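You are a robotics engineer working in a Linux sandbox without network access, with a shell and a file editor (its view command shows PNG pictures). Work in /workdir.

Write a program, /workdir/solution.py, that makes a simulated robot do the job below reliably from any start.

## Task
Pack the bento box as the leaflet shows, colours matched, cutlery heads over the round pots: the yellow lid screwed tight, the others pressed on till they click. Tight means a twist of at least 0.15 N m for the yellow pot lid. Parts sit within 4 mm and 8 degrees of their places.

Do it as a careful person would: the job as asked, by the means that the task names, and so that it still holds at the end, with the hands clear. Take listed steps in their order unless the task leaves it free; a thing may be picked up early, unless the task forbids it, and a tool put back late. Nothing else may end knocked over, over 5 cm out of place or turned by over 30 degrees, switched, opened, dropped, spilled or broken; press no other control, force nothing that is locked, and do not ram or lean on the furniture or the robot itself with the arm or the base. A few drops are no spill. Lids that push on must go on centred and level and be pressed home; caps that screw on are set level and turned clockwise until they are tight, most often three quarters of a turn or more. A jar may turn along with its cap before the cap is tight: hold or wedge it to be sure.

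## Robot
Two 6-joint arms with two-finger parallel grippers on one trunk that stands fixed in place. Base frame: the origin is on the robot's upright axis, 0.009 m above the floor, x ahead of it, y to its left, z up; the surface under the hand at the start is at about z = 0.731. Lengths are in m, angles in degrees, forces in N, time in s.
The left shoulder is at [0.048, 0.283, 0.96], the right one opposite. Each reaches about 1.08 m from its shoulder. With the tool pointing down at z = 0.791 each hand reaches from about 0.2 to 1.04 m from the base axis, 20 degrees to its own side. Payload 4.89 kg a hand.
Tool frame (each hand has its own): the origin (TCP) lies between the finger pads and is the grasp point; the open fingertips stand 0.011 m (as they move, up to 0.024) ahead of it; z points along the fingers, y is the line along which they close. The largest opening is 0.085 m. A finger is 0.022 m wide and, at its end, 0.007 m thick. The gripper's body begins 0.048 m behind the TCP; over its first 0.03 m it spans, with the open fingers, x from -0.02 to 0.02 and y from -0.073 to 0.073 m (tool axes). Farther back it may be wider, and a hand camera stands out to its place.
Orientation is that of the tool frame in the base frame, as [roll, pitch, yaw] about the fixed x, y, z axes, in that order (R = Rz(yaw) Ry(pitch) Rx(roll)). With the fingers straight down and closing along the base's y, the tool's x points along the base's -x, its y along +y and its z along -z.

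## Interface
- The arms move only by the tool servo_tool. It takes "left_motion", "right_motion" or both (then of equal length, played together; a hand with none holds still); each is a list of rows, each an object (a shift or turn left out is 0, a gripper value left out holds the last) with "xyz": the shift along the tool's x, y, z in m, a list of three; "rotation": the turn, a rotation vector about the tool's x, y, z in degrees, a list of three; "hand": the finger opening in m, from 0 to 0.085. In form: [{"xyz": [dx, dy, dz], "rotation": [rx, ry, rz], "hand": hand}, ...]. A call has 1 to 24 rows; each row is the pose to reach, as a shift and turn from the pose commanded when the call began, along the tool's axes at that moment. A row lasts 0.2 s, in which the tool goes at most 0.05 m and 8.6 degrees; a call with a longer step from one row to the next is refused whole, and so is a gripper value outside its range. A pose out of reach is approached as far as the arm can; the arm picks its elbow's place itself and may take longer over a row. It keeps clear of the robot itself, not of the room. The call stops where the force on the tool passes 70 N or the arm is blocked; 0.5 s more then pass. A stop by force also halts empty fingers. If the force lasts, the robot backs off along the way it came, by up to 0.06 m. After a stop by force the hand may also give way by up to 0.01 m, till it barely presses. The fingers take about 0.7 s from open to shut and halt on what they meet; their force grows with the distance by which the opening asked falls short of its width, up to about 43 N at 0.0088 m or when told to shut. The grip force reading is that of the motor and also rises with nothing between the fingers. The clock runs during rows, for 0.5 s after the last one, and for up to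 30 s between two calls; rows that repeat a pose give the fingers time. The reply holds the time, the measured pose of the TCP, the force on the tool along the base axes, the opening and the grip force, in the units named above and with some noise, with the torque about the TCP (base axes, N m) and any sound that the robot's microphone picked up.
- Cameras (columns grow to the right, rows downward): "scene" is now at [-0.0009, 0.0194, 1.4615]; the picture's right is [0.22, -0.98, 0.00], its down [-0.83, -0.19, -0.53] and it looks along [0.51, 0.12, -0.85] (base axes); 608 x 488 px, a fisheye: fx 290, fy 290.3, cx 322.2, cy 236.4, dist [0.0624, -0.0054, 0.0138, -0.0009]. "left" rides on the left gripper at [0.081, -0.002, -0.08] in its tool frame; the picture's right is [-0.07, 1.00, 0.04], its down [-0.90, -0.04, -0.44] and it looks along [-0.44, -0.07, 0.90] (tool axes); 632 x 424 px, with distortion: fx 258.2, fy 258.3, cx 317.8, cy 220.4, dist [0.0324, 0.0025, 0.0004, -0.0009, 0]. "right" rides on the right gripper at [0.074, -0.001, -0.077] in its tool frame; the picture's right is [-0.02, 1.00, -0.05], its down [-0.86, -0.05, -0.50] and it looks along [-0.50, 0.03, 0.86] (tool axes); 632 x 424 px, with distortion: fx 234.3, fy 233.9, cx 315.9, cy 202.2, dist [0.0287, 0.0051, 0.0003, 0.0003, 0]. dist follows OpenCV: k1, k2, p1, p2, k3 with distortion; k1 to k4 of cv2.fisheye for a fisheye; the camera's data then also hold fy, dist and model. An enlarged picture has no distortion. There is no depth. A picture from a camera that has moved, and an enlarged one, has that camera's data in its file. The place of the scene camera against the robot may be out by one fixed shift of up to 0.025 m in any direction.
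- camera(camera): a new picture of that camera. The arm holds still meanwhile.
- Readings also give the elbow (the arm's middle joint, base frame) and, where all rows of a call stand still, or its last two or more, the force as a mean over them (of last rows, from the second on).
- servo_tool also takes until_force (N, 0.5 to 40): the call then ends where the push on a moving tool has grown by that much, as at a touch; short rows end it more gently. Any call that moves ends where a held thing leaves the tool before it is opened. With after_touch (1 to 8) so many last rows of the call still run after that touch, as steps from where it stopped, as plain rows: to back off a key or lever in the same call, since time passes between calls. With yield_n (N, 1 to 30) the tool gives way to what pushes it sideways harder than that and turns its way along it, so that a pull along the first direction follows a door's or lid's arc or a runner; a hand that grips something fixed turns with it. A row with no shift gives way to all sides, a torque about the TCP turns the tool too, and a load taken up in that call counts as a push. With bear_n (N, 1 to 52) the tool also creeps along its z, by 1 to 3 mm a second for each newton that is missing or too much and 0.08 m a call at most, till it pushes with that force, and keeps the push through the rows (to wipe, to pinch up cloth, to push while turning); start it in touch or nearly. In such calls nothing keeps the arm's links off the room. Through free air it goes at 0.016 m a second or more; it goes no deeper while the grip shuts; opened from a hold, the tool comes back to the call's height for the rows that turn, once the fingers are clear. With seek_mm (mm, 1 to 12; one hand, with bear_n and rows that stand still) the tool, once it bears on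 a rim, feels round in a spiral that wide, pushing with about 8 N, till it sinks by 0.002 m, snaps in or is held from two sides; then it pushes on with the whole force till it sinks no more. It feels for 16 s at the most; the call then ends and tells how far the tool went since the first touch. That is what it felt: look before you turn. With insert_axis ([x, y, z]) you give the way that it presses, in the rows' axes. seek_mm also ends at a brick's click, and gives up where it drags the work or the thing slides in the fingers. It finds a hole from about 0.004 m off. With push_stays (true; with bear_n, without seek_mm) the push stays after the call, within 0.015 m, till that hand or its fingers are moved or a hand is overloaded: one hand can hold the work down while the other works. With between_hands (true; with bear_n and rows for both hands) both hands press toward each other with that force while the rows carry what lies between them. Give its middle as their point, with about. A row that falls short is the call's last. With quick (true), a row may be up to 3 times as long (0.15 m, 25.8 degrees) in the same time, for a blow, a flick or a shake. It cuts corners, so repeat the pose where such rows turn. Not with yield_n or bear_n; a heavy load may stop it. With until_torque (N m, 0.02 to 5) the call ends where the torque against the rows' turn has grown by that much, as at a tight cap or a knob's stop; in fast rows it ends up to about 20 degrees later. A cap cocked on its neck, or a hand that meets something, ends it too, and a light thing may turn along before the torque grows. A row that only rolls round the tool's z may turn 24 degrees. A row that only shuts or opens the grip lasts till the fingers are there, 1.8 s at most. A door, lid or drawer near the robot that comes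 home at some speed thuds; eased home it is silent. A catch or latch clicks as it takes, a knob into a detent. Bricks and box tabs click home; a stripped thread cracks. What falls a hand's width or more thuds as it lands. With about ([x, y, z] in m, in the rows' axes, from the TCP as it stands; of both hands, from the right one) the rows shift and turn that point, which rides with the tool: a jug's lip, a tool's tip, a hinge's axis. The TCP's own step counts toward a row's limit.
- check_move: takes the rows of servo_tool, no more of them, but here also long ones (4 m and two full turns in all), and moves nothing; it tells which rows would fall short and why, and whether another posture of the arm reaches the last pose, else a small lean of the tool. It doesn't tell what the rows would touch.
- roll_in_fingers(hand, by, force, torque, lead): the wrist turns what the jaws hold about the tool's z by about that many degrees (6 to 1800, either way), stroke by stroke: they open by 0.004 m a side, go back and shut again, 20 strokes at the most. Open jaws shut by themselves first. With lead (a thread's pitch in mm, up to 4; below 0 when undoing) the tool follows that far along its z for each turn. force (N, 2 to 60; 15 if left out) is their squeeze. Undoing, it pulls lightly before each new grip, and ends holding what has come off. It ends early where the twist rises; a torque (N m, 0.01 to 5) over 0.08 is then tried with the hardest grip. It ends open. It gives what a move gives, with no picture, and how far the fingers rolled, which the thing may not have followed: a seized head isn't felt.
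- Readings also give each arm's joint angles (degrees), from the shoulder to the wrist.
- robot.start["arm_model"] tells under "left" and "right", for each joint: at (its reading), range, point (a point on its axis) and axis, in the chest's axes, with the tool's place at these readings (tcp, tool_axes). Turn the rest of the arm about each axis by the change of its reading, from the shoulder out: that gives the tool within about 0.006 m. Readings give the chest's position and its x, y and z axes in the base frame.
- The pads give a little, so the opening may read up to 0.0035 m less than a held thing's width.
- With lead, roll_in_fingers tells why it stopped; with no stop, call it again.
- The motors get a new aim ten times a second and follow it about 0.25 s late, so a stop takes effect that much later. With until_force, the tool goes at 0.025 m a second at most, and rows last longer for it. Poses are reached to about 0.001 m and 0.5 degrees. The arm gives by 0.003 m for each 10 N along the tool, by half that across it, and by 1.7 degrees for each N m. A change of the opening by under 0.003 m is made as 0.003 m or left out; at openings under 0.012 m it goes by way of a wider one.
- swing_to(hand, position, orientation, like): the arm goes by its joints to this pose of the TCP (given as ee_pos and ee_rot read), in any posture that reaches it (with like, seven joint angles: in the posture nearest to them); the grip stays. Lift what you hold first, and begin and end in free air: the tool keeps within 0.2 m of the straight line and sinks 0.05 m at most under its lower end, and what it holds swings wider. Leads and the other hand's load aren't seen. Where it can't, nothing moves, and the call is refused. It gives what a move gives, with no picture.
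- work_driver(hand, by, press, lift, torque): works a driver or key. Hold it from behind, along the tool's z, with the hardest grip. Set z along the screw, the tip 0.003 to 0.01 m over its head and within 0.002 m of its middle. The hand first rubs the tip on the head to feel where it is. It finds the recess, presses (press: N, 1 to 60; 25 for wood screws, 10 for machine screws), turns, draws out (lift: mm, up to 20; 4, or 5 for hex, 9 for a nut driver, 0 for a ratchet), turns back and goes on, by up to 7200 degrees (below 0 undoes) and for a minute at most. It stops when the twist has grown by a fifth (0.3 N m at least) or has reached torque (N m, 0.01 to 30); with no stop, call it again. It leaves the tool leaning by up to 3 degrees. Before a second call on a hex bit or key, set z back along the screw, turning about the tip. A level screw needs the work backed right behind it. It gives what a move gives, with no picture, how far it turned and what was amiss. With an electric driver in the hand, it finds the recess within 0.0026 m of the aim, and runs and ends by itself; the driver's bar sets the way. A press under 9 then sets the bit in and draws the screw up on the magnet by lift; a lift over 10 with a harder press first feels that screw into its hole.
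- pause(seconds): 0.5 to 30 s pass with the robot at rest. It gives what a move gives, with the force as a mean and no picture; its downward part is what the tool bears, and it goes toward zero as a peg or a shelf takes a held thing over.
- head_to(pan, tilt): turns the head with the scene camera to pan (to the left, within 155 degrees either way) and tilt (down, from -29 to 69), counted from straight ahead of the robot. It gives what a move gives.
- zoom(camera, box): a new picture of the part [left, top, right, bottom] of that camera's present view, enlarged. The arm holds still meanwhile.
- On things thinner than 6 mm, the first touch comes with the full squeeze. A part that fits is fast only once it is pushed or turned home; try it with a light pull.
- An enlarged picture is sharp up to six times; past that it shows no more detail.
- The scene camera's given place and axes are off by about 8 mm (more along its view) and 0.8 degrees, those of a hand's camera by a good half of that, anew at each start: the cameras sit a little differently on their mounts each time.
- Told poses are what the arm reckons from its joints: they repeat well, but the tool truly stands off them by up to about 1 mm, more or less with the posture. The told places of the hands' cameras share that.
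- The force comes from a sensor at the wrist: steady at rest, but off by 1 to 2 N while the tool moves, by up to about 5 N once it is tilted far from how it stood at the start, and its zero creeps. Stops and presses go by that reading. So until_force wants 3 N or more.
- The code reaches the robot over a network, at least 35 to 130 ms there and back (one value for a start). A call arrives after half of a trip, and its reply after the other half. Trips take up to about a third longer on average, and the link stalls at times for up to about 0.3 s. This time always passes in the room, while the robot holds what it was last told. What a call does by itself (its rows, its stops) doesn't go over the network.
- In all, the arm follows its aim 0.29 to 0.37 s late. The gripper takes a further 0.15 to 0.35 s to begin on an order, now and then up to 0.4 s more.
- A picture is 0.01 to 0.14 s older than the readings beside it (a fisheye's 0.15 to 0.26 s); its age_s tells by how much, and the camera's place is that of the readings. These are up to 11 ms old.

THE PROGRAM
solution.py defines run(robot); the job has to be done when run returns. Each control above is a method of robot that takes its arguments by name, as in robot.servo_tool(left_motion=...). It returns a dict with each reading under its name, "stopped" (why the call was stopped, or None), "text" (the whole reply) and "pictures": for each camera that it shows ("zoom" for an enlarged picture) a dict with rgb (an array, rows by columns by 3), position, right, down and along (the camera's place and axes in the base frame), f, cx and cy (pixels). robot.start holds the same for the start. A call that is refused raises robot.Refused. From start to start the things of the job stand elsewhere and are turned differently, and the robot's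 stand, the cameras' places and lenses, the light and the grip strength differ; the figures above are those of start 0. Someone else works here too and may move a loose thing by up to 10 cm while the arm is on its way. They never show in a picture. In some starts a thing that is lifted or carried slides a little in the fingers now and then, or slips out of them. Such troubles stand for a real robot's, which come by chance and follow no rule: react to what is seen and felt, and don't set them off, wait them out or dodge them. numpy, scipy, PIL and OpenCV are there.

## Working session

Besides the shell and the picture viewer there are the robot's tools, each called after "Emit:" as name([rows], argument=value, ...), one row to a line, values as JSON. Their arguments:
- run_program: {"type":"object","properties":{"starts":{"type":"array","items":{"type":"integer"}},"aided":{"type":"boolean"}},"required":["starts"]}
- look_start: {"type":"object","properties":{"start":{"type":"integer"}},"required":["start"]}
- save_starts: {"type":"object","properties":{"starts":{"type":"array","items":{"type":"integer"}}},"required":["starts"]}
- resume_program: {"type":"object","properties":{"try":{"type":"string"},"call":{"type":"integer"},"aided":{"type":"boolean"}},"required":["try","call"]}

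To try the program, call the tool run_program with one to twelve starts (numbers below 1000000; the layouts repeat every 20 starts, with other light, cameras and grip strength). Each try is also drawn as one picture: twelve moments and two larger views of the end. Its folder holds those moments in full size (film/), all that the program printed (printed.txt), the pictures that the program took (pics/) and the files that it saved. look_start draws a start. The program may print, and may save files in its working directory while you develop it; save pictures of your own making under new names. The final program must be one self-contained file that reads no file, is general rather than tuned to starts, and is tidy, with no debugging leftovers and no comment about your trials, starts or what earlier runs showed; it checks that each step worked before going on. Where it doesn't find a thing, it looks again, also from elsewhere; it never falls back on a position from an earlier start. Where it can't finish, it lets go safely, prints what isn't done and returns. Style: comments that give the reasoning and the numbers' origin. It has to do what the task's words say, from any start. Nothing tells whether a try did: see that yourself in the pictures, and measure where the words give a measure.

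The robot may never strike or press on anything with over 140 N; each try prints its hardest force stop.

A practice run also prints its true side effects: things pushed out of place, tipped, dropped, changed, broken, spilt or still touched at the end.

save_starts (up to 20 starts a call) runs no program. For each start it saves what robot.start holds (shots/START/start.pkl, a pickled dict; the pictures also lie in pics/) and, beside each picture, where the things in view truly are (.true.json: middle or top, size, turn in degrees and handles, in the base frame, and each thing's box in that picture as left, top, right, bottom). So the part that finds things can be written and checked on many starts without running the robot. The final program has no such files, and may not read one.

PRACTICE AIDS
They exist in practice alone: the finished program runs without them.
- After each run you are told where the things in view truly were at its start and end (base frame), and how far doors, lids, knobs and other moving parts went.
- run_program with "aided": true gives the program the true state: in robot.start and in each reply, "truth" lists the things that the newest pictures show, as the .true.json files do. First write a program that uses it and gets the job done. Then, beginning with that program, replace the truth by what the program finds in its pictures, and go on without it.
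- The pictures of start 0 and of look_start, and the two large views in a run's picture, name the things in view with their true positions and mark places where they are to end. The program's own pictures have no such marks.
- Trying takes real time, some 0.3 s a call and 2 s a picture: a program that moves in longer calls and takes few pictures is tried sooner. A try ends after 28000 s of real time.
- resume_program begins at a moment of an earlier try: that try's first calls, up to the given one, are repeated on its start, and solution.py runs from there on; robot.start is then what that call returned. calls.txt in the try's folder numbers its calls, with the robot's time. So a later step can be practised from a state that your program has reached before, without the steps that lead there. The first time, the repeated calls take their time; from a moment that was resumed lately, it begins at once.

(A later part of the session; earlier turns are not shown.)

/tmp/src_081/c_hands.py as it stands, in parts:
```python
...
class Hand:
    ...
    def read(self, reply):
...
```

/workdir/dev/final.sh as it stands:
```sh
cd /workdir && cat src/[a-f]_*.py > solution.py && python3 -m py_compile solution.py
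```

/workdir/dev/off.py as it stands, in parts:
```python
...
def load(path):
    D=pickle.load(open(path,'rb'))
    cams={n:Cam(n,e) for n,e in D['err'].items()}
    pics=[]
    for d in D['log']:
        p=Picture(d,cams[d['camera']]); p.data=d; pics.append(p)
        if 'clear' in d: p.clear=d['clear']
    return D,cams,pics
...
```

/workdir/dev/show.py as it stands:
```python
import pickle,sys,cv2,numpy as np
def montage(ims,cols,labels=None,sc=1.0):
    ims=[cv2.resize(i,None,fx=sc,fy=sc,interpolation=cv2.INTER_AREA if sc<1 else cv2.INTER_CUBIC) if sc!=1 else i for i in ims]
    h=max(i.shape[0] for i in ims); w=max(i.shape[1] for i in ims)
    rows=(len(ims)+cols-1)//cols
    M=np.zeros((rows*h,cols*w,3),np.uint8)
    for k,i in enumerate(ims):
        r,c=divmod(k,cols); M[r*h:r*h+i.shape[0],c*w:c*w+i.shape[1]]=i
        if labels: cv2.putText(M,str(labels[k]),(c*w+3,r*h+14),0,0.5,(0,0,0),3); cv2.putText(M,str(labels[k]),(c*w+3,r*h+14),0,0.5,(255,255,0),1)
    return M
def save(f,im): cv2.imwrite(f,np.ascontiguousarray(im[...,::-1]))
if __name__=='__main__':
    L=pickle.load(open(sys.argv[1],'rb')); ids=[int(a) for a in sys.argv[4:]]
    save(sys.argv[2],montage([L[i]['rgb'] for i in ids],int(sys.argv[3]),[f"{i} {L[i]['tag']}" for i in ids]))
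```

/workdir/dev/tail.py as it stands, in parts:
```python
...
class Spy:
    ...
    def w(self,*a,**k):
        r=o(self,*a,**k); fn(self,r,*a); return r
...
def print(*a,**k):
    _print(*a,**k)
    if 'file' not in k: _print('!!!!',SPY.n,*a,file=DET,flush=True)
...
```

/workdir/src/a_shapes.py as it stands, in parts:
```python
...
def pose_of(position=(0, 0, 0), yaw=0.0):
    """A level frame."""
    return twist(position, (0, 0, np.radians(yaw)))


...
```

```bash
cd /workdir && ls shots | head -50 | tr '\n' ' '; ls shots/0 shots/0/pics; python3 - <<'E'
import json,glob
f=glob.glob('/workdir/shots/0/pics/*scene*.true.json')[0]
d=json.load(open(f))
print(json.dumps(d)[:2500])
E
ls runs/081_start244 runs/081_start244/state; cat dev/build.sh; ls dev
```

```text
0 1 100 101 102 103 104 105 106 107 108 109 120 121 122 123 124 125 126 127 128 129 199 2 3 4 5 6 60 61 62 63 64 65 66 67 68 69 7 8 80 81 82 83 84 85 86 87 88 89 shots/0:
pics
start.pkl

shots/0/pics:
000_left.json
000_left.png
000_left.true.json
000_right.json
000_right.png
000_right.true.json
000_scene.json
000_scene.png
000_scene.true.json
{"time_s": 0.0, "things": [{"name": "bento box", "centre": [0.504, 0.025, 0.769], "size": [0.237, 0.181, 0.075], "yaw": -91.0, "tilt": 0, "foot_top_z": [0.731, 0.807], "box": [312, 174, 403, 249]}, {"name": "ice pack", "centre": [0.371, -0.044, 0.754], "size": [0.025, 0.172, 0.046], "yaw": 178.0, "tilt": 0, "foot_top_z": [0.731, 0.777], "box": [344, 244, 408, 269]}, {"name": "divider", "centre": [0.541, -0.193, 0.76], "size": [0.106, 0.004, 0.046], "yaw": 81.0, "tilt": 0, "foot_top_z": [0.737, 0.783], "box": [413, 205, 449, 225]}, {"name": "divider", "centre": [0.578, -0.199, 0.76], "size": [0.106, 0.004, 0.046], "yaw": 81.0, "tilt": 0, "foot_top_z": [0.737, 0.783], "box":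 [415, 196, 451, 214]}, {"name": "lettuce tub", "centre": [0.671, -0.272, 0.751], "size": [0.079, 0.05, 0.04], "yaw": 143.0, "tilt": 0, "foot_top_z": [0.731, 0.771], "box": [440, 178, 466, 203]}, {"name": "mince tub", "centre": [0.34, -0.192, 0.751], "size": [0.079, 0.05, 0.04], "yaw": -157.0, "tilt": 0, "foot_top_z": [0.731, 0.771], "box": [413, 260, 442, 294]}, {"name": "salsa pot", "centre": [0.396, -0.312, 0.751], "size": [0.048, 0.048, 0.04], "yaw": -88.0, "tilt": 0, "foot_top_z": [0.731, 0.771], "box": [458, 255, 478, 276]}, {"name": "dressing pot", "centre": [0.668, -0.004, 0.751], "size": [0.039, 0.039, 0.04], "yaw": 33.0, "tilt": 0, "foot_top_z": [0.731, 0.771], "box": [368, 168, 381, 182]}, {"name": "travel fork", "centre": [0.345, 0.497, 0.736], "size": [0.157, 0.023, 0.009], "yaw": -89.0, "tilt": 0, "foot_top_z": [0.731, 0.741], "box": [174, 225, 220, 240]}, {"name": "travel spoon", "centre": [0.428, 0.261, 0.736], "size": [0.157, 0.026, 0.009], "yaw": -77.0, "tilt": 0, "foot_top_z": [0.731, 0.741], "box": [250, 218, 302, 226]}, {"name": "cutlery rest", "centre": [0.558, 0.434, 0.739], "size": [0.226, 0.056, 0.015], "yaw": -11.0, "tilt": 0, "foot_top_z": [0.731, 0.746], "box": [213, 158, 263, 212]}, {"name": "green tub lid", "centre": [0.474, -0.16, 0.737], "size": [0.087, 0.058, 0.012], "yaw": -109.0, "tilt": 0, "foot_top_z": [0.731, 0.743], "box": [402, 224, 433, 249]}, {"name": "brown tub lid", "centre": [0.717, -0.443, 0.737], "size": [0.087, 0.058, 0.012], "yaw": 179.0, "tilt": 0, "foot_top_z": [0.731, 0.743], "box": [485, 182, 503, 204]}, {"name": "red pot lid", "centre": [0.502, -0.358, 0.737], "size": [0.056, 0.056, 0.012], "yaw": -173.0, "tilt": 0, "foot_top_z": [0.731, 0.743], "box": [469, 232, 486, 248]}, {"name": "yellow pot lid", "centre": [0.54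, -0.463, 0.737], "
runs/081_start244:
calls.txt
dbg
detail.txt
film
film.png
pics
printed.txt
solution.py
state

runs/081_start244/state:
131.pkl
52.pkl
81.pkl
cd /workdir && cat src/[a-e]_*.py dev/tail.py > solution.py && python3 -m py_compile solution.py
ask.py
base0.py
base1.py
brown.py
build.sh
cast.py
cfg.json
check.py
check2.py
colors.py
cols.py
cols2.py
cut.py
dims.py
ed.py
expo.py
fall.py
fall2.py
final.sh
fp.py
fpc.py
heights.py
held.py
held2.py
ik2.py
k.sh
last.py
leaf.py
leaf2.py
leaf3.py
leaf4.py
leaf5.py
leaf6.py
letgo.py
lev2.py
levels.py
m1.py
m2.py
m3.py
m4.py
m5.py
m6.py
m7.py
miss.py
off.py
pitch.py
recog.py
refit.py
rest.py
ride.py
s.sh
shots.py
show.py
slips.py
st199
sum.py
surv.py
surv1.py
surv2.py
surv3.py
surv4.py
surv5.py
t1.py
t2.py
t3.py
tail.py
tail_survey.py
tell.py
tell2.py
there.py
torq.py
two.py
v.sh
w2.py
w3.py
w4.py
w5.py
w6.py
wall.py
x1.py
x2.py
x3.py
x4.py
x_a.py
x_d.py
x_drag.py
x_f.py
x_n.py
x_o.py
x_p.py
x_s.py
x_setup.py
x_side.py
x_stop.py
```

```bash
cd /workdir && cat dev/off.py | head -60; cat dev/z_*.py dev/dbg*.py 2>/dev/null | head -150
```

```text
import pickle,sys,time,glob,numpy as np,cv2
src=''.join(open(f).read() for f in sorted(glob.glob('/workdir/src/[a-z]_*.py')))
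exec(src,globals())
sys.path.insert(0,'/workdir/dev')
from show import montage,save
class Cam:
    def __init__(s,name,err): s.name=name; s.error=err
def load(path):
    D=pickle.load(open(path,'rb'))
    cams={n:Cam(n,e) for n,e in D['err'].items()}
    pics=[]
    for d in D['log']:
        p=Picture(d,cams[d['camera']]); p.data=d; pics.append(p)
        if 'clear' in d: p.clear=d['clear']
    return D,cams,pics
def draw(p,items,scale,im=None):
    if im is None:
        im=(p.rgb*255).astype(np.uint8).copy()
        im[p.clear==0]=im[p.clear==0]*0.6+40
    for shape,pose in items:
        T=inverse(p.pose)@sized(pose,scale)
        pts,ac,c=shape.outline(inverse(T)[:3,3])
        for u,v in p.pixels(apply(T,pts[c])):
            if abs(u)<5000 and abs(v)<5000: cv2.circle(im,(int(u*16),int(v*16)),14,(255,0,255),-1,cv2.LINE_AA,4)
    return im
def loadp(path):
    D=pickle.load(open(path,'rb')); p=Picture(D['data'],Cam(D['camera'],D['err']))
    p.clear=np.unpackbits(D['clear'])[:p.clear.size].reshape(p.clear.shape); p.D=D
    return p
def f1(v,n=1): return '['+' '.join('%.*f'%(n,x) for x in np.ravel(v))+']'
```

```bash
cd /workdir && cat dev/tail.py; cat dev/x_n.py; grep -E '^(==|!!!!)' runs/084_start244/detail.txt | head -60
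```

```text
# ------------------------------------------------------------------ development wrapper
import pickle, time, os, traceback, json
CFG={}
DET=open('detail.txt','w')
def det(*a): print(*a,file=DET,flush=True)
def f1(v,n=1): return '['+' '.join('%.*f'%(n,x) for x in np.ravel(v))+']'
class Spy:
    def __init__(s,robot): s.r=robot; s.n=0; s.start=robot.start; s.Refused=robot.Refused; s.truth=None
    def __getattr__(s,name):
        if name.startswith('__'): raise AttributeError(name)
        def call(**kw):
            rep=getattr(s.r,name)(**kw); s.n+=1
            if rep.get('truth'): s.truth=rep['truth']
            if name=='swing_to': det(s.n,'swing',kw['hand'],f1(kw['position'],3),'like',f1(kw['like'],0),'got',f1(rep[kw['hand']+'_joint angles'],0),rep['stopped'])
            if name=='servo_tool':
                side='left' if 'left_motion' in kw else 'right'; rows=kw[side+'_motion']
                import inspect as I
                who='<'.join(f.function for f in I.stack(0)[2:8] if f.function not in ('follow','play','send','pack_one','pack','run','w','<module>','_run_code','_run_module_as_main'))
                extra=[l for l in rep['text'].split('\n') if not l.startswith(('clock','left_','right_','chest','head pan','left joints','right joints'))]
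                det(s.n,side[0],who,len(rows),{k:v for k,v in kw.items() if 'motion' not in k} or '','p',f1(np.array(rep[side+'_ee_pos'])*1000),f1(rep[side+'_ee_rot']),'F',f1(rep[side+'_wrist_force']),'T',f1(rep[side+'_wrist_torque'],2),'w %.1f/%.0f'%(rep[side+'_gripper_width']*1000,rep[side+'_finger_force']),' | '.join(l[:18] if 'as much as was asked' in l else l[:CFG.get('txt',200)] for l in extra))
            return rep
        return call
SPY=None; PICS=[]
_pi=Picture.__init__
def pi(self,data,camera):
    _pi(self,data,camera); self.n=SPY.n; self.data=data; self.fits=[]; self.truth=SPY.truth; PICS.append(self)
    flush(6)
Picture.__init__=pi
def flush(keep):
    os.makedirs('dbg',exist_ok=True)
    while len(PICS)>keep:
        p=PICS.pop(0)
        im=p.data['rgb'].copy(); im[p.clear==0]=im[p.clear==0]*0.7+30
        best={}
        for name,shape,scale,pose,sup in p.fits:
            if sup>=best.get(name,(0,0,0,0.3))[3]: best[name]=(shape,scale,pose,sup)
        for k,(name,(shape,scale,pose,sup)) in enumerate(best.items()):
            T=inverse(p.pose)@sized(pose,scale); pts,ac,c=shape.outline(inverse(T)[:3,3])
            for u,v in p.pixels(apply(T,pts[c])):
                if abs(u)<5000 and abs(v)<5000: cv2.circle(im,(int(u*16),int(v*16)),18,(255,0,255),-1,cv2.LINE_AA,4)
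            cv2.putText(im,'%s %.2f'%(name,sup),(3,30+14*k),0,0.45,(255,255,0),1)
        cv2.imwrite('dbg/%03d.jpg'%p.n,im[...,::-1])
        pickle.dump(dict(data=p.data,clear=np.packbits(p.clear),camera=p.camera.name,err=p.camera.error,truth=p.truth,fits=[(n,sc,po,su) for n,sh,sc,po,su in p.fits]),open('dbg/%03d.pkl'%p.n,'wb'))
_fp=fit_pose
def fit_pose(shape,scale,pictures,pose,shift,turn,*a,**k):
    r=_fp(shape,scale,pictures,pose,shift,turn,*a,**k)
    name=next((n for n,s in list(SHAPES.items())+[('box',BOX),('ribs',RIBS)] if s.patches is shape.patches),getattr(shape,'name','other'))
    for p in pictures: p.fits.append((name,shape,scale,r[0],r[1]))
    import sys
    f=sys._getframe(1); who=f.f_code.co_name
    if who=='fit_standing': who=f.f_back.f_code.co_name
    if who=='fit': who='search' if f.f_back.f_code.co_name=='search' or f.f_back.f_back.f_code.co_name=='search' else 'held'
    if who not in('search','fit_askew'):
        d=inverse(pose)@r[0]
        det('   ',pictures[0].n,'fit',who,name,'%.2f'%r[1],'d',f1(d[:3,3]*1000),f1(turn_between(pose,r[0])),'at',f1(r[0][:3,3]*1000),'%.1f'%yaw_of(r[0]))
    return r
_se=search
def search(shape,scale,picture,*a,**k):
    r=_se(shape,scale,picture,*a,**k)
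    if picture.camera.name!='scene' and shape is not DOTS and r and r[0][0]>0.3:
        det('   ',picture.n,'search',next((n for n,s in SHAPES.items() if s is shape),'other'),f1([q for q,_ in r],2),f1(r[0][1][:3,3]*1000),'%.1f'%yaw_of(r[0][1]))
    return r
_fa=fit_askew
def fit_askew(shape,scale,picture,pose):
    r=_fa(shape,scale,picture,pose)
    if r[0]>0.55: det('   ',picture.n,'askew',next(n for n,s in SHAPES.items() if s is shape),'%.2f'%r[0],f1(r[1][:3,3]*1000),'tilt %.0f'%tilt_of(r[1]))
    return r
def wrapm(cls,name,fn):
    o=getattr(cls,name)
    def w(self,*a,**k):
        r=o(self,*a,**k); fn(self,r,*a); return r
    setattr(cls,name,w)
def state(w):
    os.makedirs('state',exist_ok=True)
    d={k:v for k,v in w.__dict__.items() if k not in('robot','hands','head')}
    pickle.dump(dict(d=d,start=SPY.start,err=[c.error for c in (w.head,w.hands[0].camera,w.hands[1].camera)]),open('state/%d.pkl'%SPY.n,'wb'))
wrapm(Packer,'approach',lambda w,r:det('== approach',r[0],f1(r[1][:3,3]*1000),'%.1f'%yaw_of(r[1]),'merit %.1f'%(r[2][0]*1000),'room %.1f'%(1000*w.room(r[2][2],r[2][3],r[1]))))
wrapm(Packer,'lower',lambda w,r,hand,goal,*a:det('== lower',hand.holding,r,'off',f1(1000*apply(inverse(goal),hand.position)),f1(turn_between(goal,hand.pose))))
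wrapm(Packer,'free_place',lambda w,r,*a:det('== free',f1(r[:3,3]*1000),'%.0f'%yaw_of(r)))
wrapm(Packer,'lean_on',lambda w,r,hand,name,yaw:det('== lean',name,'%.1f'%(1000*r)))
TN={'spoon':'travel spoon','fork':'travel fork','green lid':'green tub lid','brown lid':'brown tub lid','red lid':'red pot lid','yellow lid':'yellow pot lid','box lid':'bento lid'}
def truly(name,near):
    c=[t for t in SPY.truth or [] if t['name']==TN.get(name,name)]
    return min(c,key=lambda t:np.linalg.norm(np.array(t['centre'])-near)) if c else None
def sh(w,r,hand,name,held):
    mid=(0,0,{'box lid':18.1}.get(name,SHAPES[name].height/2)*w.mm)
    a,b=apply(held,mid),apply(r,mid); t=truly(name,hand.position)
    det('== held',name,'seen',f1(1000*(b-a)),'tilt %.1f'%tilt_of(hand.pose@r),*(('true',f1(1000*(apply(inverse(hand.pose),t['centre'])-a)),t['tilt']) if t else ()))
wrapm(Packer,'sight_held',sh)
_print=print
def print(*a,**k):
    _print(*a,**k)
    if 'file' not in k: _print('!!!!',SPY.n,*a,file=DET,flush=True)
def done(w,r): state(w); det('==== state',SPY.n,'left',w.to_do[:1],'cpu %.0f'%time.process_time())
wrapm(Packer,'pack_one',done); wrapm(Packer,'set_up',done)
def run(robot):
    global SPY
    SPY=Spy(robot)
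    resumed=robot.start.get('clock',1)>0
    if resumed:
        CFG.update(json.load(open('/workdir/dev/cfg.json'))); S=pickle.load(open(CFG['state'],'rb')); SPY.start=S['start']; n0=int(os.path.basename(CFG['state'])[:-4])
    w=Packer(SPY)
    try:
        if resumed:
            w.__dict__.update(S['d'])
            if w.spread is None:
                S0=pickle.load(open(min(__import__('glob').glob(os.path.dirname(CFG['state'])+'/*.pkl'),key=lambda f:int(os.path.basename(f)[:-4])),'rb'))['d']
                w.spread=ConvexHull(np.vstack([w.hull(SHAPES[n],p)[:,:2] for n,p in S0['loose'] if n!='divider']+[w.hull(BOX,S0['box'])[:,:2]]))
            for c,e in zip((w.head,w.hands[0].camera,w.hands[1].camera),S['err']): c.error=e
            SPY.n=n0; rep=SPY.pause(seconds=0.5)
            for h in w.hands: h.read(rep)
        else:
            w.set_up()
            det('leaflet',f1(w.leaflet[:2,3]*1000),yaw_of(w.leaflet),w.leaflet_half)
            det('scale %.4f table %.4f'%(w.scale,w.table),'; '.join('%s %s %d'%(n,f1(p[:2,3]*1000,0),yaw_of(p)) for n,p in w.loose))
        if resumed and CFG.get('exec'): exec(open(CFG['exec']).read(),dict(globals(),w=w))
        elif not os.path.exists('/workdir/dev/setup_only'): w.pack()
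        for h in w.hands: w.park(h)
    except Setback as e:
        print('gave up:',e)
        for h in w.hands: h.look()
    except Exception:
        det(traceback.format_exc()); print(traceback.format_exc()[-120:])
    finally:
        flush(0); print('left:',w.to_do,'calls',SPY.n,'cpu %.0f'%time.process_time())
w.to_do=w.to_do[:1]+[[]]*0
import builtins
full=[list(s) for s in STEPS]
k=[i for i,s in enumerate(STEPS) if w.to_do[0][0] in s][0]
w.to_do=[CFG.get('only') or w.to_do[0]]+full[k+1:]
if CFG.get('forget'): w.loose=[]
n=len(w.to_do); tries=0
while len(w.to_do)==n and tries<8:
    tries+=1
    try: w.pack_one()
    except Setback as e:
        print(e)
        for h in w.hands: w.withdraw(h)
== approach divider [305.2 -292.7 777.2] 116.4 merit 5.3 room 141.4
!!!! 152 the divider is no longer where it was seen
!!!! 166 the divider is not where it was seen
!!!! 183 the divider is not where it was seen
!!!! 203 the divider is not where it was seen
!!!! 215 the divider is not where it was seen
!!!! 241 the divider is not where it was seen
!!!! 294 the divider is not where it was seen
!!!! 338 the divider is not where it was seen
!!!! 339 left: [['divider'], ['lettuce tub', 'mince tub', 'salsa pot', 'dressing pot'], ['green lid', 'brown lid', 'red lid', 'yellow lid'], ['cutlery rest'], ['spoon', 'fork'], ['box lid']] calls 339 cpu 483
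```

```bash
cd /workdir && cat > /tmp/hull.py <<'E'
import json,glob,numpy as np
from scipy.spatial import ConvexHull
def corners(t):
    a=np.radians(t['yaw']); R=np.array([[np.cos(a),-np.sin(a)],[np.sin(a),np.cos(a)]])
    h=np.array(t['size'][:2])/2
    return np.array([t['centre'][:2]+R@(h*(i,j)) for i in(-1,1) for j in(-1,1)])
seen={}
for s in sorted(glob.glob('/workdir/shots/*'),key=lambda s:int(s.split('/')[-1])):
    n=int(s.split('/')[-1])
    T=json.load(open(s+'/pics/000_scene.true.json'))['things']
    parts=[t for t in T if t['name'] not in('divider',) and 'leaf' not in t['name'] and 'rack' not in t['name']]
    H=ConvexHull(np.vstack([corners(t) for t in parts])).equations
    out=[(np.array(t['centre'][:2])@H[:,:2].T+H[:,2]).max() for t in T if t['name']=='divider']
    print(n,n%20,len(parts),np.round(out,3))
print(set(t['name'] for t in T))
E
python3 /tmp/hull.py
```

```text
0 0 14 [-0.207 -0.17 ]
1 1 14 [0.081 0.113]
2 2 14 [-0.041 -0.048]
3 3 14 [-0.136 -0.102]
4 4 14 [-0.054 -0.017]
5 5 14 [-0.13  -0.166]
6 6 14 [-0.161 -0.145]
7 7 14 [-0.04  -0.017]
8 8 14 [-0.     0.001]
9 9 14 [0.064 0.095]
60 0 14 [-0.207 -0.17 ]
61 1 14 [0.081 0.113]
62 2 14 [-0.041 -0.048]
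63 3 14 [-0.136 -0.102]
64 4 14 [-0.054 -0.017]
65 5 14 [-0.13  -0.166]
66 6 14 [-0.161 -0.145]
67 7 14 [-0.04  -0.017]
68 8 14 [-0.     0.001]
69 9 14 [0.064 0.095]
80 0 14 [-0.207 -0.17 ]
81 1 14 [0.081 0.113]
82 2 14 [-0.041 -0.048]
83 3 14 [-0.136 -0.102]
84 4 14 [-0.054 -0.017]
85 5 14 [-0.13  -0.166]
86 6 14 [-0.161 -0.145]
87 7 14 [-0.04  -0.017]
88 8 14 [-0.     0.001]
89 9 14 [0.064 0.096]
100 0 14 [-0.207 -0.17 ]
101 1 14 [0.081 0.113]
102 2 14 [-0.041 -0.048]
103 3 14 [-0.136 -0.102]
104 4 14 [-0.054 -0.017]
105 5 14 [-0.13  -0.166]
106 6 14 [-0.161 -0.145]
107 7 14 [-0.04  -0.017]
108 8 14 [-0.     0.001]
109 9 14 [0.064 0.095]
120 0 14 [-0.207 -0.17 ]
121 1 14 [0.081 0.113]
122 2 14 [-0.041 -0.048]
123 3 14 [-0.136 -0.102]
124 4 14 [-0.054 -0.017]
125 5 14 [-0.13  -0.166]
126 6 14 [-0.161 -0.145]
127 7 14 [-0.04  -0.017]
128 8 14 [-0.     0.001]
129 9 14 [0.064 0.096]
199 19 14 [-0.232 -0.193]
{'divider', 'mince tub', 'green tub lid', 'red pot lid', 'travel fork', 'dressing pot', 'travel spoon', 'bento lid', 'lettuce tub', 'cutlery rest', 'brown tub lid', 'salsa pot', 'yellow pot lid', 'ice pack', 'bento box'}
```

```bash
cd /workdir && grep -E 'search|askew|^==|^!!!!|sweep' runs/084_start244/detail.txt | cut -c1-170 | head -120
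```

```text
    141 search divider [0.51 0.50 0.50 0.42 0.35 0.30] [304.1 -293.1 750.8] 111.8
    141 search flat divider [0.48 0.48 0.28 0.18 0.07] [271.1 -317.1 750.8] 95.8
    143 search divider [0.53 0.46 0.40 0.39 0.27 0.27] [309.1 -292.3 750.7] 127.1
    145 search divider [0.36 0.34 0.34 0.33 0.33 0.33] [299.6 -291.1 750.8] 115.5
    145 search flat divider [0.41 0.40 0.31 0.12 0.11 0.09] [290.4 -286.6 750.8] 95.9
    145 askew divider 0.82 [302.5 -299.0 777.2] tilt 7
    145 askew divider 0.64 [323.0 -334.5 761.7] tilt 11
    147 search divider [0.71 0.70 0.70 0.40 0.36 0.33] [305.2 -292.7 779.0] 116.4
== approach divider [305.2 -292.7 777.2] 116.4 merit 5.3 room 141.4
!!!! 152 the divider is no longer where it was seen
    156 search divider [0.49 0.46 0.44 0.34 0.23 0.17] [314.3 -299.1 777.2] 114.7
    156 search flat divider [0.43 0.43 0.33 0.20 0.17 0.14] [298.6 -285.3 777.2] 95.8
    156 askew divider 0.65 [306.6 -293.1 810.8] tilt 12
    156 askew divider 0.62 [332.9 -341.5 768.7] tilt 22
    156 askew divider 0.90 [348.9 -278.8 816.1] tilt 40
    156 askew flat divider 0.57 [310.0 -251.8 866.5] tilt 58
    156 askew flat divider 0.55 [307.6 -247.3 871.2] tilt 57
    158 search divider [0.54 0.49 0.39 0.35 0.34 0.23] [333.8 -294.4 816.1] 115.7
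    163 search divider [0.52 0.50 0.45 0.43 0.38 0.33] [347.5 -287.6 816.3] 97.7
    165 search divider [0.35 0.33 0.25 0.23 0.21 0.20] [332.3 -293.5 816.2] 140.4
    165 search flat divider [0.37 0.37 0.23 0.20 0.09 0.09] [334.0 -271.1 816.6] 5.8
    165 askew flat divider 0.65 [325.0 -246.5 853.7] tilt 16
    166 search divider [0.79 0.79 0.72 0.67 0.35 0.19] [363.0 -204.2 816.1] 93.4
    166 search flat divider [0.37 0.37 0.36 0.36 0.35 0.34] [257.2 -230.9 816.1] 89.8
!!!! 166 the divider is not where it was seen
    177 search divider [0.51 0.51 0.50 0.42 0.35 0.33] [295.9 -297.9 750.8] 122.1
    177 search flat divider [0.48 0.48 0.32 0.26 0.10] [270.4 -318.3 750.8] 95.8
    177 askew divider 0.79 [288.2 -319.8 770.6] tilt 11
    177 askew divider 0.61 [285.7 -317.1 783.4] tilt 9
    177 askew divider 0.74 [274.8 -316.6 784.1] tilt 12
    177 askew divider 0.64 [264.6 -286.9 821.3] tilt 10
    177 askew divider 0.70 [274.7 -316.5 782.0] tilt 9
    177 askew flat divider 0.73 [270.2 -318.9 765.3] tilt 16
    177 askew flat divider 0.73 [271.6 -325.5 744.7] tilt 8
    179 search divider [0.59 0.59 0.59 0.46 0.32 0.25] [300.9 -316.0 770.6] 117.4
    181 search divider [0.63 0.61 0.59 0.59 0.47 0.25] [324.5 -348.5 770.6] 116.2
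    183 search divider [0.63 0.62 0.56 0.56 0.36 0.34] [347.8 -378.6 770.6] 115.3
    183 search flat divider [0.49 0.48 0.32 0.21 0.21 0.03] [343.7 -339.7 769.6] 5.9
!!!! 183 the divider is not where it was seen
    194 search divider [0.37 0.34 0.31 0.29 0.20 0.15] [395.9 -531.1 750.8] 68.4
    194 search flat divider [0.31 0.30 0.30 0.27 0.23 0.15] [390.2 -520.7 750.8] 96.0
    194 askew divider 0.73 [389.6 -516.5 770.3] tilt 13
    195 search divider [0.86 0.85 0.76 0.69 0.45 0.36] [415.9 -421.2 750.8] 96.4
    195 search flat divider [0.36 0.32 0.32 0.28 0.24 0.18] [404.6 -570.4 750.8] 108.7
    197 search divider [0.48 0.47 0.40 0.33 0.26 0.12] [426.1 -422.6 750.9] 95.6
    197 askew divider 0.60 [418.0 -401.7 801.1] tilt 13
    198 search divider [0.67 0.64 0.64 0.63 0.47 0.33] [415.8 -325.1 750.8] 95.8
    198 search flat divider [0.44 0.44 0.43 0.39 0.38 0.21] [370.0 -329.3 750.9] 5.8
    200 search divider [0.56 0.56 0.56 0.48 0.48 0.25] [420.9 -342.4 750.8] 95.8
    200 search flat divider [0.45 0.45 0.45 0.22] [399.2 -324.5 750.9] 95.9
    202 search divider [0.51 0.51 0.50 0.40 0.36 0.18] [421.5 -335.5 750.8] 95.7
    202 search flat divider [0.45 0.45 0.44 0.22] [401.1 -338.0 750.9] 95.9
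    202 askew divider 0.75 [388.8 -332.1 804.2] tilt 48
    202 askew divider 0.72 [383.4 -332.4 806.3] tilt 61
    202 askew divider 0.59 [395.5 -339.6 824.8] tilt 75
    202 askew flat divider 0.63 [402.0 -323.7 851.1] tilt 36
    202 askew flat divider 0.63 [402.0 -325.2 840.8] tilt 35
    202 askew flat divider 0.61 [400.1 -325.9 837.7] tilt 19
    203 search divider [0.38 0.35 0.34 0.34 0.31 0.10] [512.3 -233.1 750.8] 171.9
    203 search flat divider [0.45 0.45 0.45 0.36 0.30 0.28] [400.9 -338.0 750.9] 95.9
    203 askew flat divider 0.60 [377.0 -274.9 828.4] tilt 37
!!!! 203 the divider is not where it was seen
    214 search divider [0.50 0.50 0.41 0.29 0.25 0.24] [301.3 -294.2 750.8] 114.8
    214 search flat divider [0.47 0.47 0.30 0.11 0.05] [270.8 -317.2 750.8] 95.8
    214 askew divider 0.67 [324.9 -300.4 751.2] tilt 47
    214 askew divider 0.64 [287.5 -318.2 772.8] tilt 7
    214 askew flat divider 0.68 [270.2 -317.1 769.0] tilt 18
    214 askew flat divider 0.68 [269.7 -315.4 774.4] tilt 20
    215 search divider [0.57 0.57 0.57 0.53 0.50 0.17] [181.3 -284.9 750.8] 89.9
    215 search flat divider [0.41 0.39 0.39 0.38 0.32 0.30] [364.1 -357.4 750.8] 130.5
!!!! 215 the divider is not where it was seen
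223 l move<travel<sweep 15  p [586.8 79.2 930.2] [179.8 -0.3 179.8] F [0.0 -0.1 1.4] T [0.01 -0.02 -0.03] w 85.1/0 
    224 search divider [0.44 0.44 0.44 0.29 0.25 0.15] [608.5 50.3 749.2] 113.0
    224 search divider [0.41 0.41 0.41 0.32 0.22 0.15] [591.1 60.8 779.7] 113.0
    224 search divider [0.41 0.41 0.41 0.24 0.21 0.18] [586.5 63.5 787.8] 113.2
    224 search divider [0.41 0.41 0.41 0.36 0.27 0.24] [583.0 65.6 793.9] 113.2
    224 search divider [0.43 0.42 0.42 0.41 0.34 0.29] [503.4 21.1 802.0] 73.4
    224 search flat divider [0.39 0.35 0.34 0.32 0.27 0.23] [612.7 15.8 749.3] 118.8
    224 search flat divider [0.39 0.37 0.37 0.30 0.27 0.08] [604.4 18.6 779.5] 113.2
    224 search flat divider [0.40 0.39 0.37 0.30 0.29 0.19] [600.7 18.6 787.9] 113.0
    224 search flat divider [0.38 0.35 0.35 0.31 0.31 0.29] [500.7 -3.0 802.1] 105.4
    224 askew divider 0.83 [469.6 44.6 881.2] tilt 75
    224 askew flat divider 1.00 [604.7 25.0 770.2] tilt 26
    224 askew flat divider 1.00 [604.7 25.0 770.3] tilt 26
    224 askew flat divider 1.00 [604.6 25.1 770.5] tilt 26
    224 askew flat divider 1.00 [604.5 25.1 770.7] tilt 26
    224 askew flat divider 1.00 [604.6 25.1 770.4] tilt 26
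    224 askew flat divider 1.00 [604.6 25.1 770.5] tilt 26
    224 askew flat divider 1.00 [604.5 25.1 770.7] tilt 26
    224 askew flat divider 1.00 [604.6 25.1 770.5] tilt 26
    224 askew flat divider 1.00 [604.8 25.0 770.0] tilt 25
    224 askew flat divider 1.00 [604.8 24.9 769.9] tilt 25
    224 askew flat divider 1.00 [604.7 25.0 770.2] tilt 26
    224 askew flat divider 1.00 [604.6 25.1 770.5] tilt 26
226 r move<travel<sweep 16  p [420.1 -20.0 931.1] [179.9 0.1 -180.0] F [0.8 -0.2 0.2] T [0.03 0.11 0.02] w 85.1/0 
    227 search divider [0.88 0.88 0.87 0.75 0.30 0.29] [569.6 -117.0 750.8] 59.9
    227 search flat divider [0.54 0.52 0.48 0.30 0.23 0.21] [602.9 -119.2 750.6] 60.1
228 r move<travel<sweep 9  p [620.1 -20.0 931.2] [179.9 0.0 -180.0] F [0.4 -0.1 0.5] T [0.01 0.07 0.01] w 85.1/0 
    229 search divider [0.63 0.51 0.51 0.34 0.29 0.22] [525.9 -174.1 750.8] 164.6
    229 search flat divider [0.86 0.86 0.86 0.55 0.50 0.38] [775.0 -135.4 750.9] 88.0
230 r move<travel<sweep 8  p [780.0 -20.7 931.0] [179.9 0.0 -180.0] F [0.6 -0.5 0.4] T [0.06 0.09 0.01] w 85.1/0 
    231 search divider [0.80 0.80 0.69 0.57 0.29 0.28] [941.6 48.1 750.8] 93.1
    231 search flat divider [0.47 0.47 0.47 0.46 0.46 0.42] [769.2 -114.6 751.0] 88.1
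    231 askew divider 0.72 [730.0 -137.7 758.2] tilt 24
    231 askew flat divider 0.61 [765.6 -124.1 759.5] tilt 22
    231 askew flat divider 0.62 [765.7 -124.2 759.1] tilt 22
    231 askew flat divider 0.63 [765.5 -123.8 760.5] tilt 22
    231 askew flat divider 0.64 [765.3 -123.4 761.3] tilt 22
    231 askew flat divider 0.80 [747.3 -119.9 768.7] tilt 25
232 r move<travel<sweep 16  p [420.1 -259.9 932.1] [179.9 0.1 -180.0] F [0.5 0.5 0.1] T [-0.07 0.09 0.01] w 85.1/0 
    233 search divider [0.60 0.60 0.60 0.60 0.57 0.25] [396.9 -406.8 750.8] 111.8
    233 search flat divider [0.46 0.45 0.38 0.33 0.24 0.21] [507.6 -267.2 750.9] 92.2
234 r move<travel<sweep 9  p [620.1 -260.4 931.8] [179.9 0.0 -180.0] F [0.5 0.4 0.3] T [-0.06 0.08 0.01] w 85.1/0 
    235 search divider [0.96 0.73 0.71 0.38 0.37 0.13] [513.7 -230.1 750.8] 164.4
    237 search divider [0.50 0.44 0.43 0.34 0.20 0.11] [521.7 -229.8 750.7] 164.5
    237 askew divider 0.74 [557.5 -240.2 689.2] tilt 28
    237 askew divider 0.81 [549.9 -238.4 703.3] tilt 31
    237 askew divider 0.84 [552.1 -238.7 697.6] tilt 30
    237 askew divider 0.62 [548.5 -243.1 702.3] tilt 18
    238 search divider [0.61 0.61 0.58 0.40 0.37 0.29] [551.3 -287.0 750.8] 93.4
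```

```bash
cd /workdir && cat > dev/x_note.py <<'E'
w.loose=[e for e in w.loose if e[0]!='divider']+[('divider',pose_of((0.648,0.061,w.table+0.0055),110))]
exec(open('/workdir/dev/x_n.py').read())
E
echo '{"state":"/workdir/runs/081_start244/state/131.pkl","exec":"/workdir/dev/x_note.py"}' > dev/cfg.json && sh dev/build.sh && echo ok
```

```text
ok
```

Emit:
resume_program(try="081_start244", call=148)

```text
start 244: the program ran to its end; ended at 460 s after 71 calls; force stops 0; side effects: none; picture: runs/085_start244/film.png
truly, at the start (base frame, m): bento box middle [0.589, 0.079, 0.783], turned 105.0 degrees; ice pack middle [0.451, 0.013, 0.768], turned 21.0 degrees; divider middle [0.74, -0.12, 0.774], turned 88.0 degrees; divider middle [0.777, -0.121, 0.774], turned 88.0 degrees; lettuce tub middle [0.615, -0.111, 0.765], turned 60.0 degrees; mince tub middle [0.542, -0.211, 0.765], turned -15.0 degrees; salsa pot middle [0.768, 0.03, 0.765], turned 77.0 degrees; dressing pot middle [0.556, -0.428, 0.765], turned 49.0 degrees; travel fork middle [0.386, 0.455, 0.751], turned -84.0 degrees; travel spoon middle [0.399, 0.23, 0.751], turned 101.0 degrees; cutlery rest middle [0.529, 0.363, 0.753], turned -99.0 degrees; green tub lid middle [0.746, -0.262, 0.752], turned -85.0 degrees; brown tub lid middle [0.646, -0.238, 0.752], turned 178.0 degrees; red pot lid middle [0.527, -0.342, 0.752], turned 41.0 degrees; yellow pot lid middle [0.467, -0.116, 0.752], turned 91.0 degrees; bento lid middle [0.717, 0.413, 0.764], turned -1.0 degrees
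truly, at the end (base frame, m): bento box middle [0.589, 0.079, 0.783], turned 105.0 degrees; ice pack middle [0.589, 0.079, 0.773], turned 105.0 degrees; divider middle [0.573, 0.136, 0.773], turned -75.0 degrees; divider middle [0.605, 0.021, 0.773], turned 105.0 degrees; lettuce tub middle [0.615, -0.111, 0.765], turned 60.0 degrees; mince tub middle [0.542, -0.211, 0.765], turned -15.0 degrees; salsa pot middle [0.768, 0.03, 0.765], turned 77.0 degrees; dressing pot middle [0.556, -0.428, 0.765], turned 49.0 degrees; travel fork middle [0.386, 0.455, 0.751], turned -84.0 degrees; travel spoon middle [0.399, 0.23, 0.751], turned 101.0 degrees; cutlery rest middle [0.529, 0.363, 0.753], turned -99.0 degrees; green tub lid middle [0.746, -0.262, 0.752], turned -85.0 degrees; brown tub lid middle [0.646, -0.238, 0.752], turned 178.0 degrees; red pot lid middle [0.527, -0.342, 0.752], turned 41.0 degrees; yellow pot lid middle [0.467, -0.116, 0.752], turned 91.0 degrees; bento lid middle [0.717, 0.413, 0.764], turned -1.0 degrees
the divider has to be set down for another grasp
left: [['lettuce tub', 'mince tub', 'salsa pot', 'dressing pot'], ['green lid', 'brown lid', 'red lid', 'yellow lid'], ['cutlery rest'], ['spoon', 'fork'], ['box lid']] calls 202 cpu 6
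```

```bash
cd /workdir && sh dev/final.sh && cp solution.py /tmp/solution_086_final.py && wc -l solution.py && grep -nE 'open\(|pickle|truth|/workdir|det\(' solution.py; head -30 solution.py
```

```text
2041 solution.py
"""Pack the bento box in the leaflet's order: ice pack, dividers, containers, their lids, cutlery
rest, cutlery, box lid.

All parts share one scale factor, so each is described once, in nominal millimetres.  The hand
cameras are calibrated on the box, which also gives that factor and the table's height.  A part
is found by its colours, and its outline is then fitted to the picture's edges.  The seats and
slots leave about 0.7 mm of play, so the held part and its place are both measured again, by the
same camera, just before it goes in.

Every step is checked by depth, sound or picture.  One that fails raises a Setback: what is held
is set down, and the part is looked for and taken anew.

Poses are 4 x 4 matrices in the base frame; lengths are in metres and angles in degrees, unless
they are said to be otherwise.
"""
import re
from dataclasses import dataclass, replace
from itertools import product

import cv2
import numpy as np
from scipy.ndimage import gaussian_filter1d, label, minimum_filter, uniform_filter
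from scipy.optimize import least_squares
from scipy.spatial import ConvexHull
from scipy.spatial.transform import Rotation

MM = 0.001
UP = np.array([0.0, 0.0, 1.0])
```

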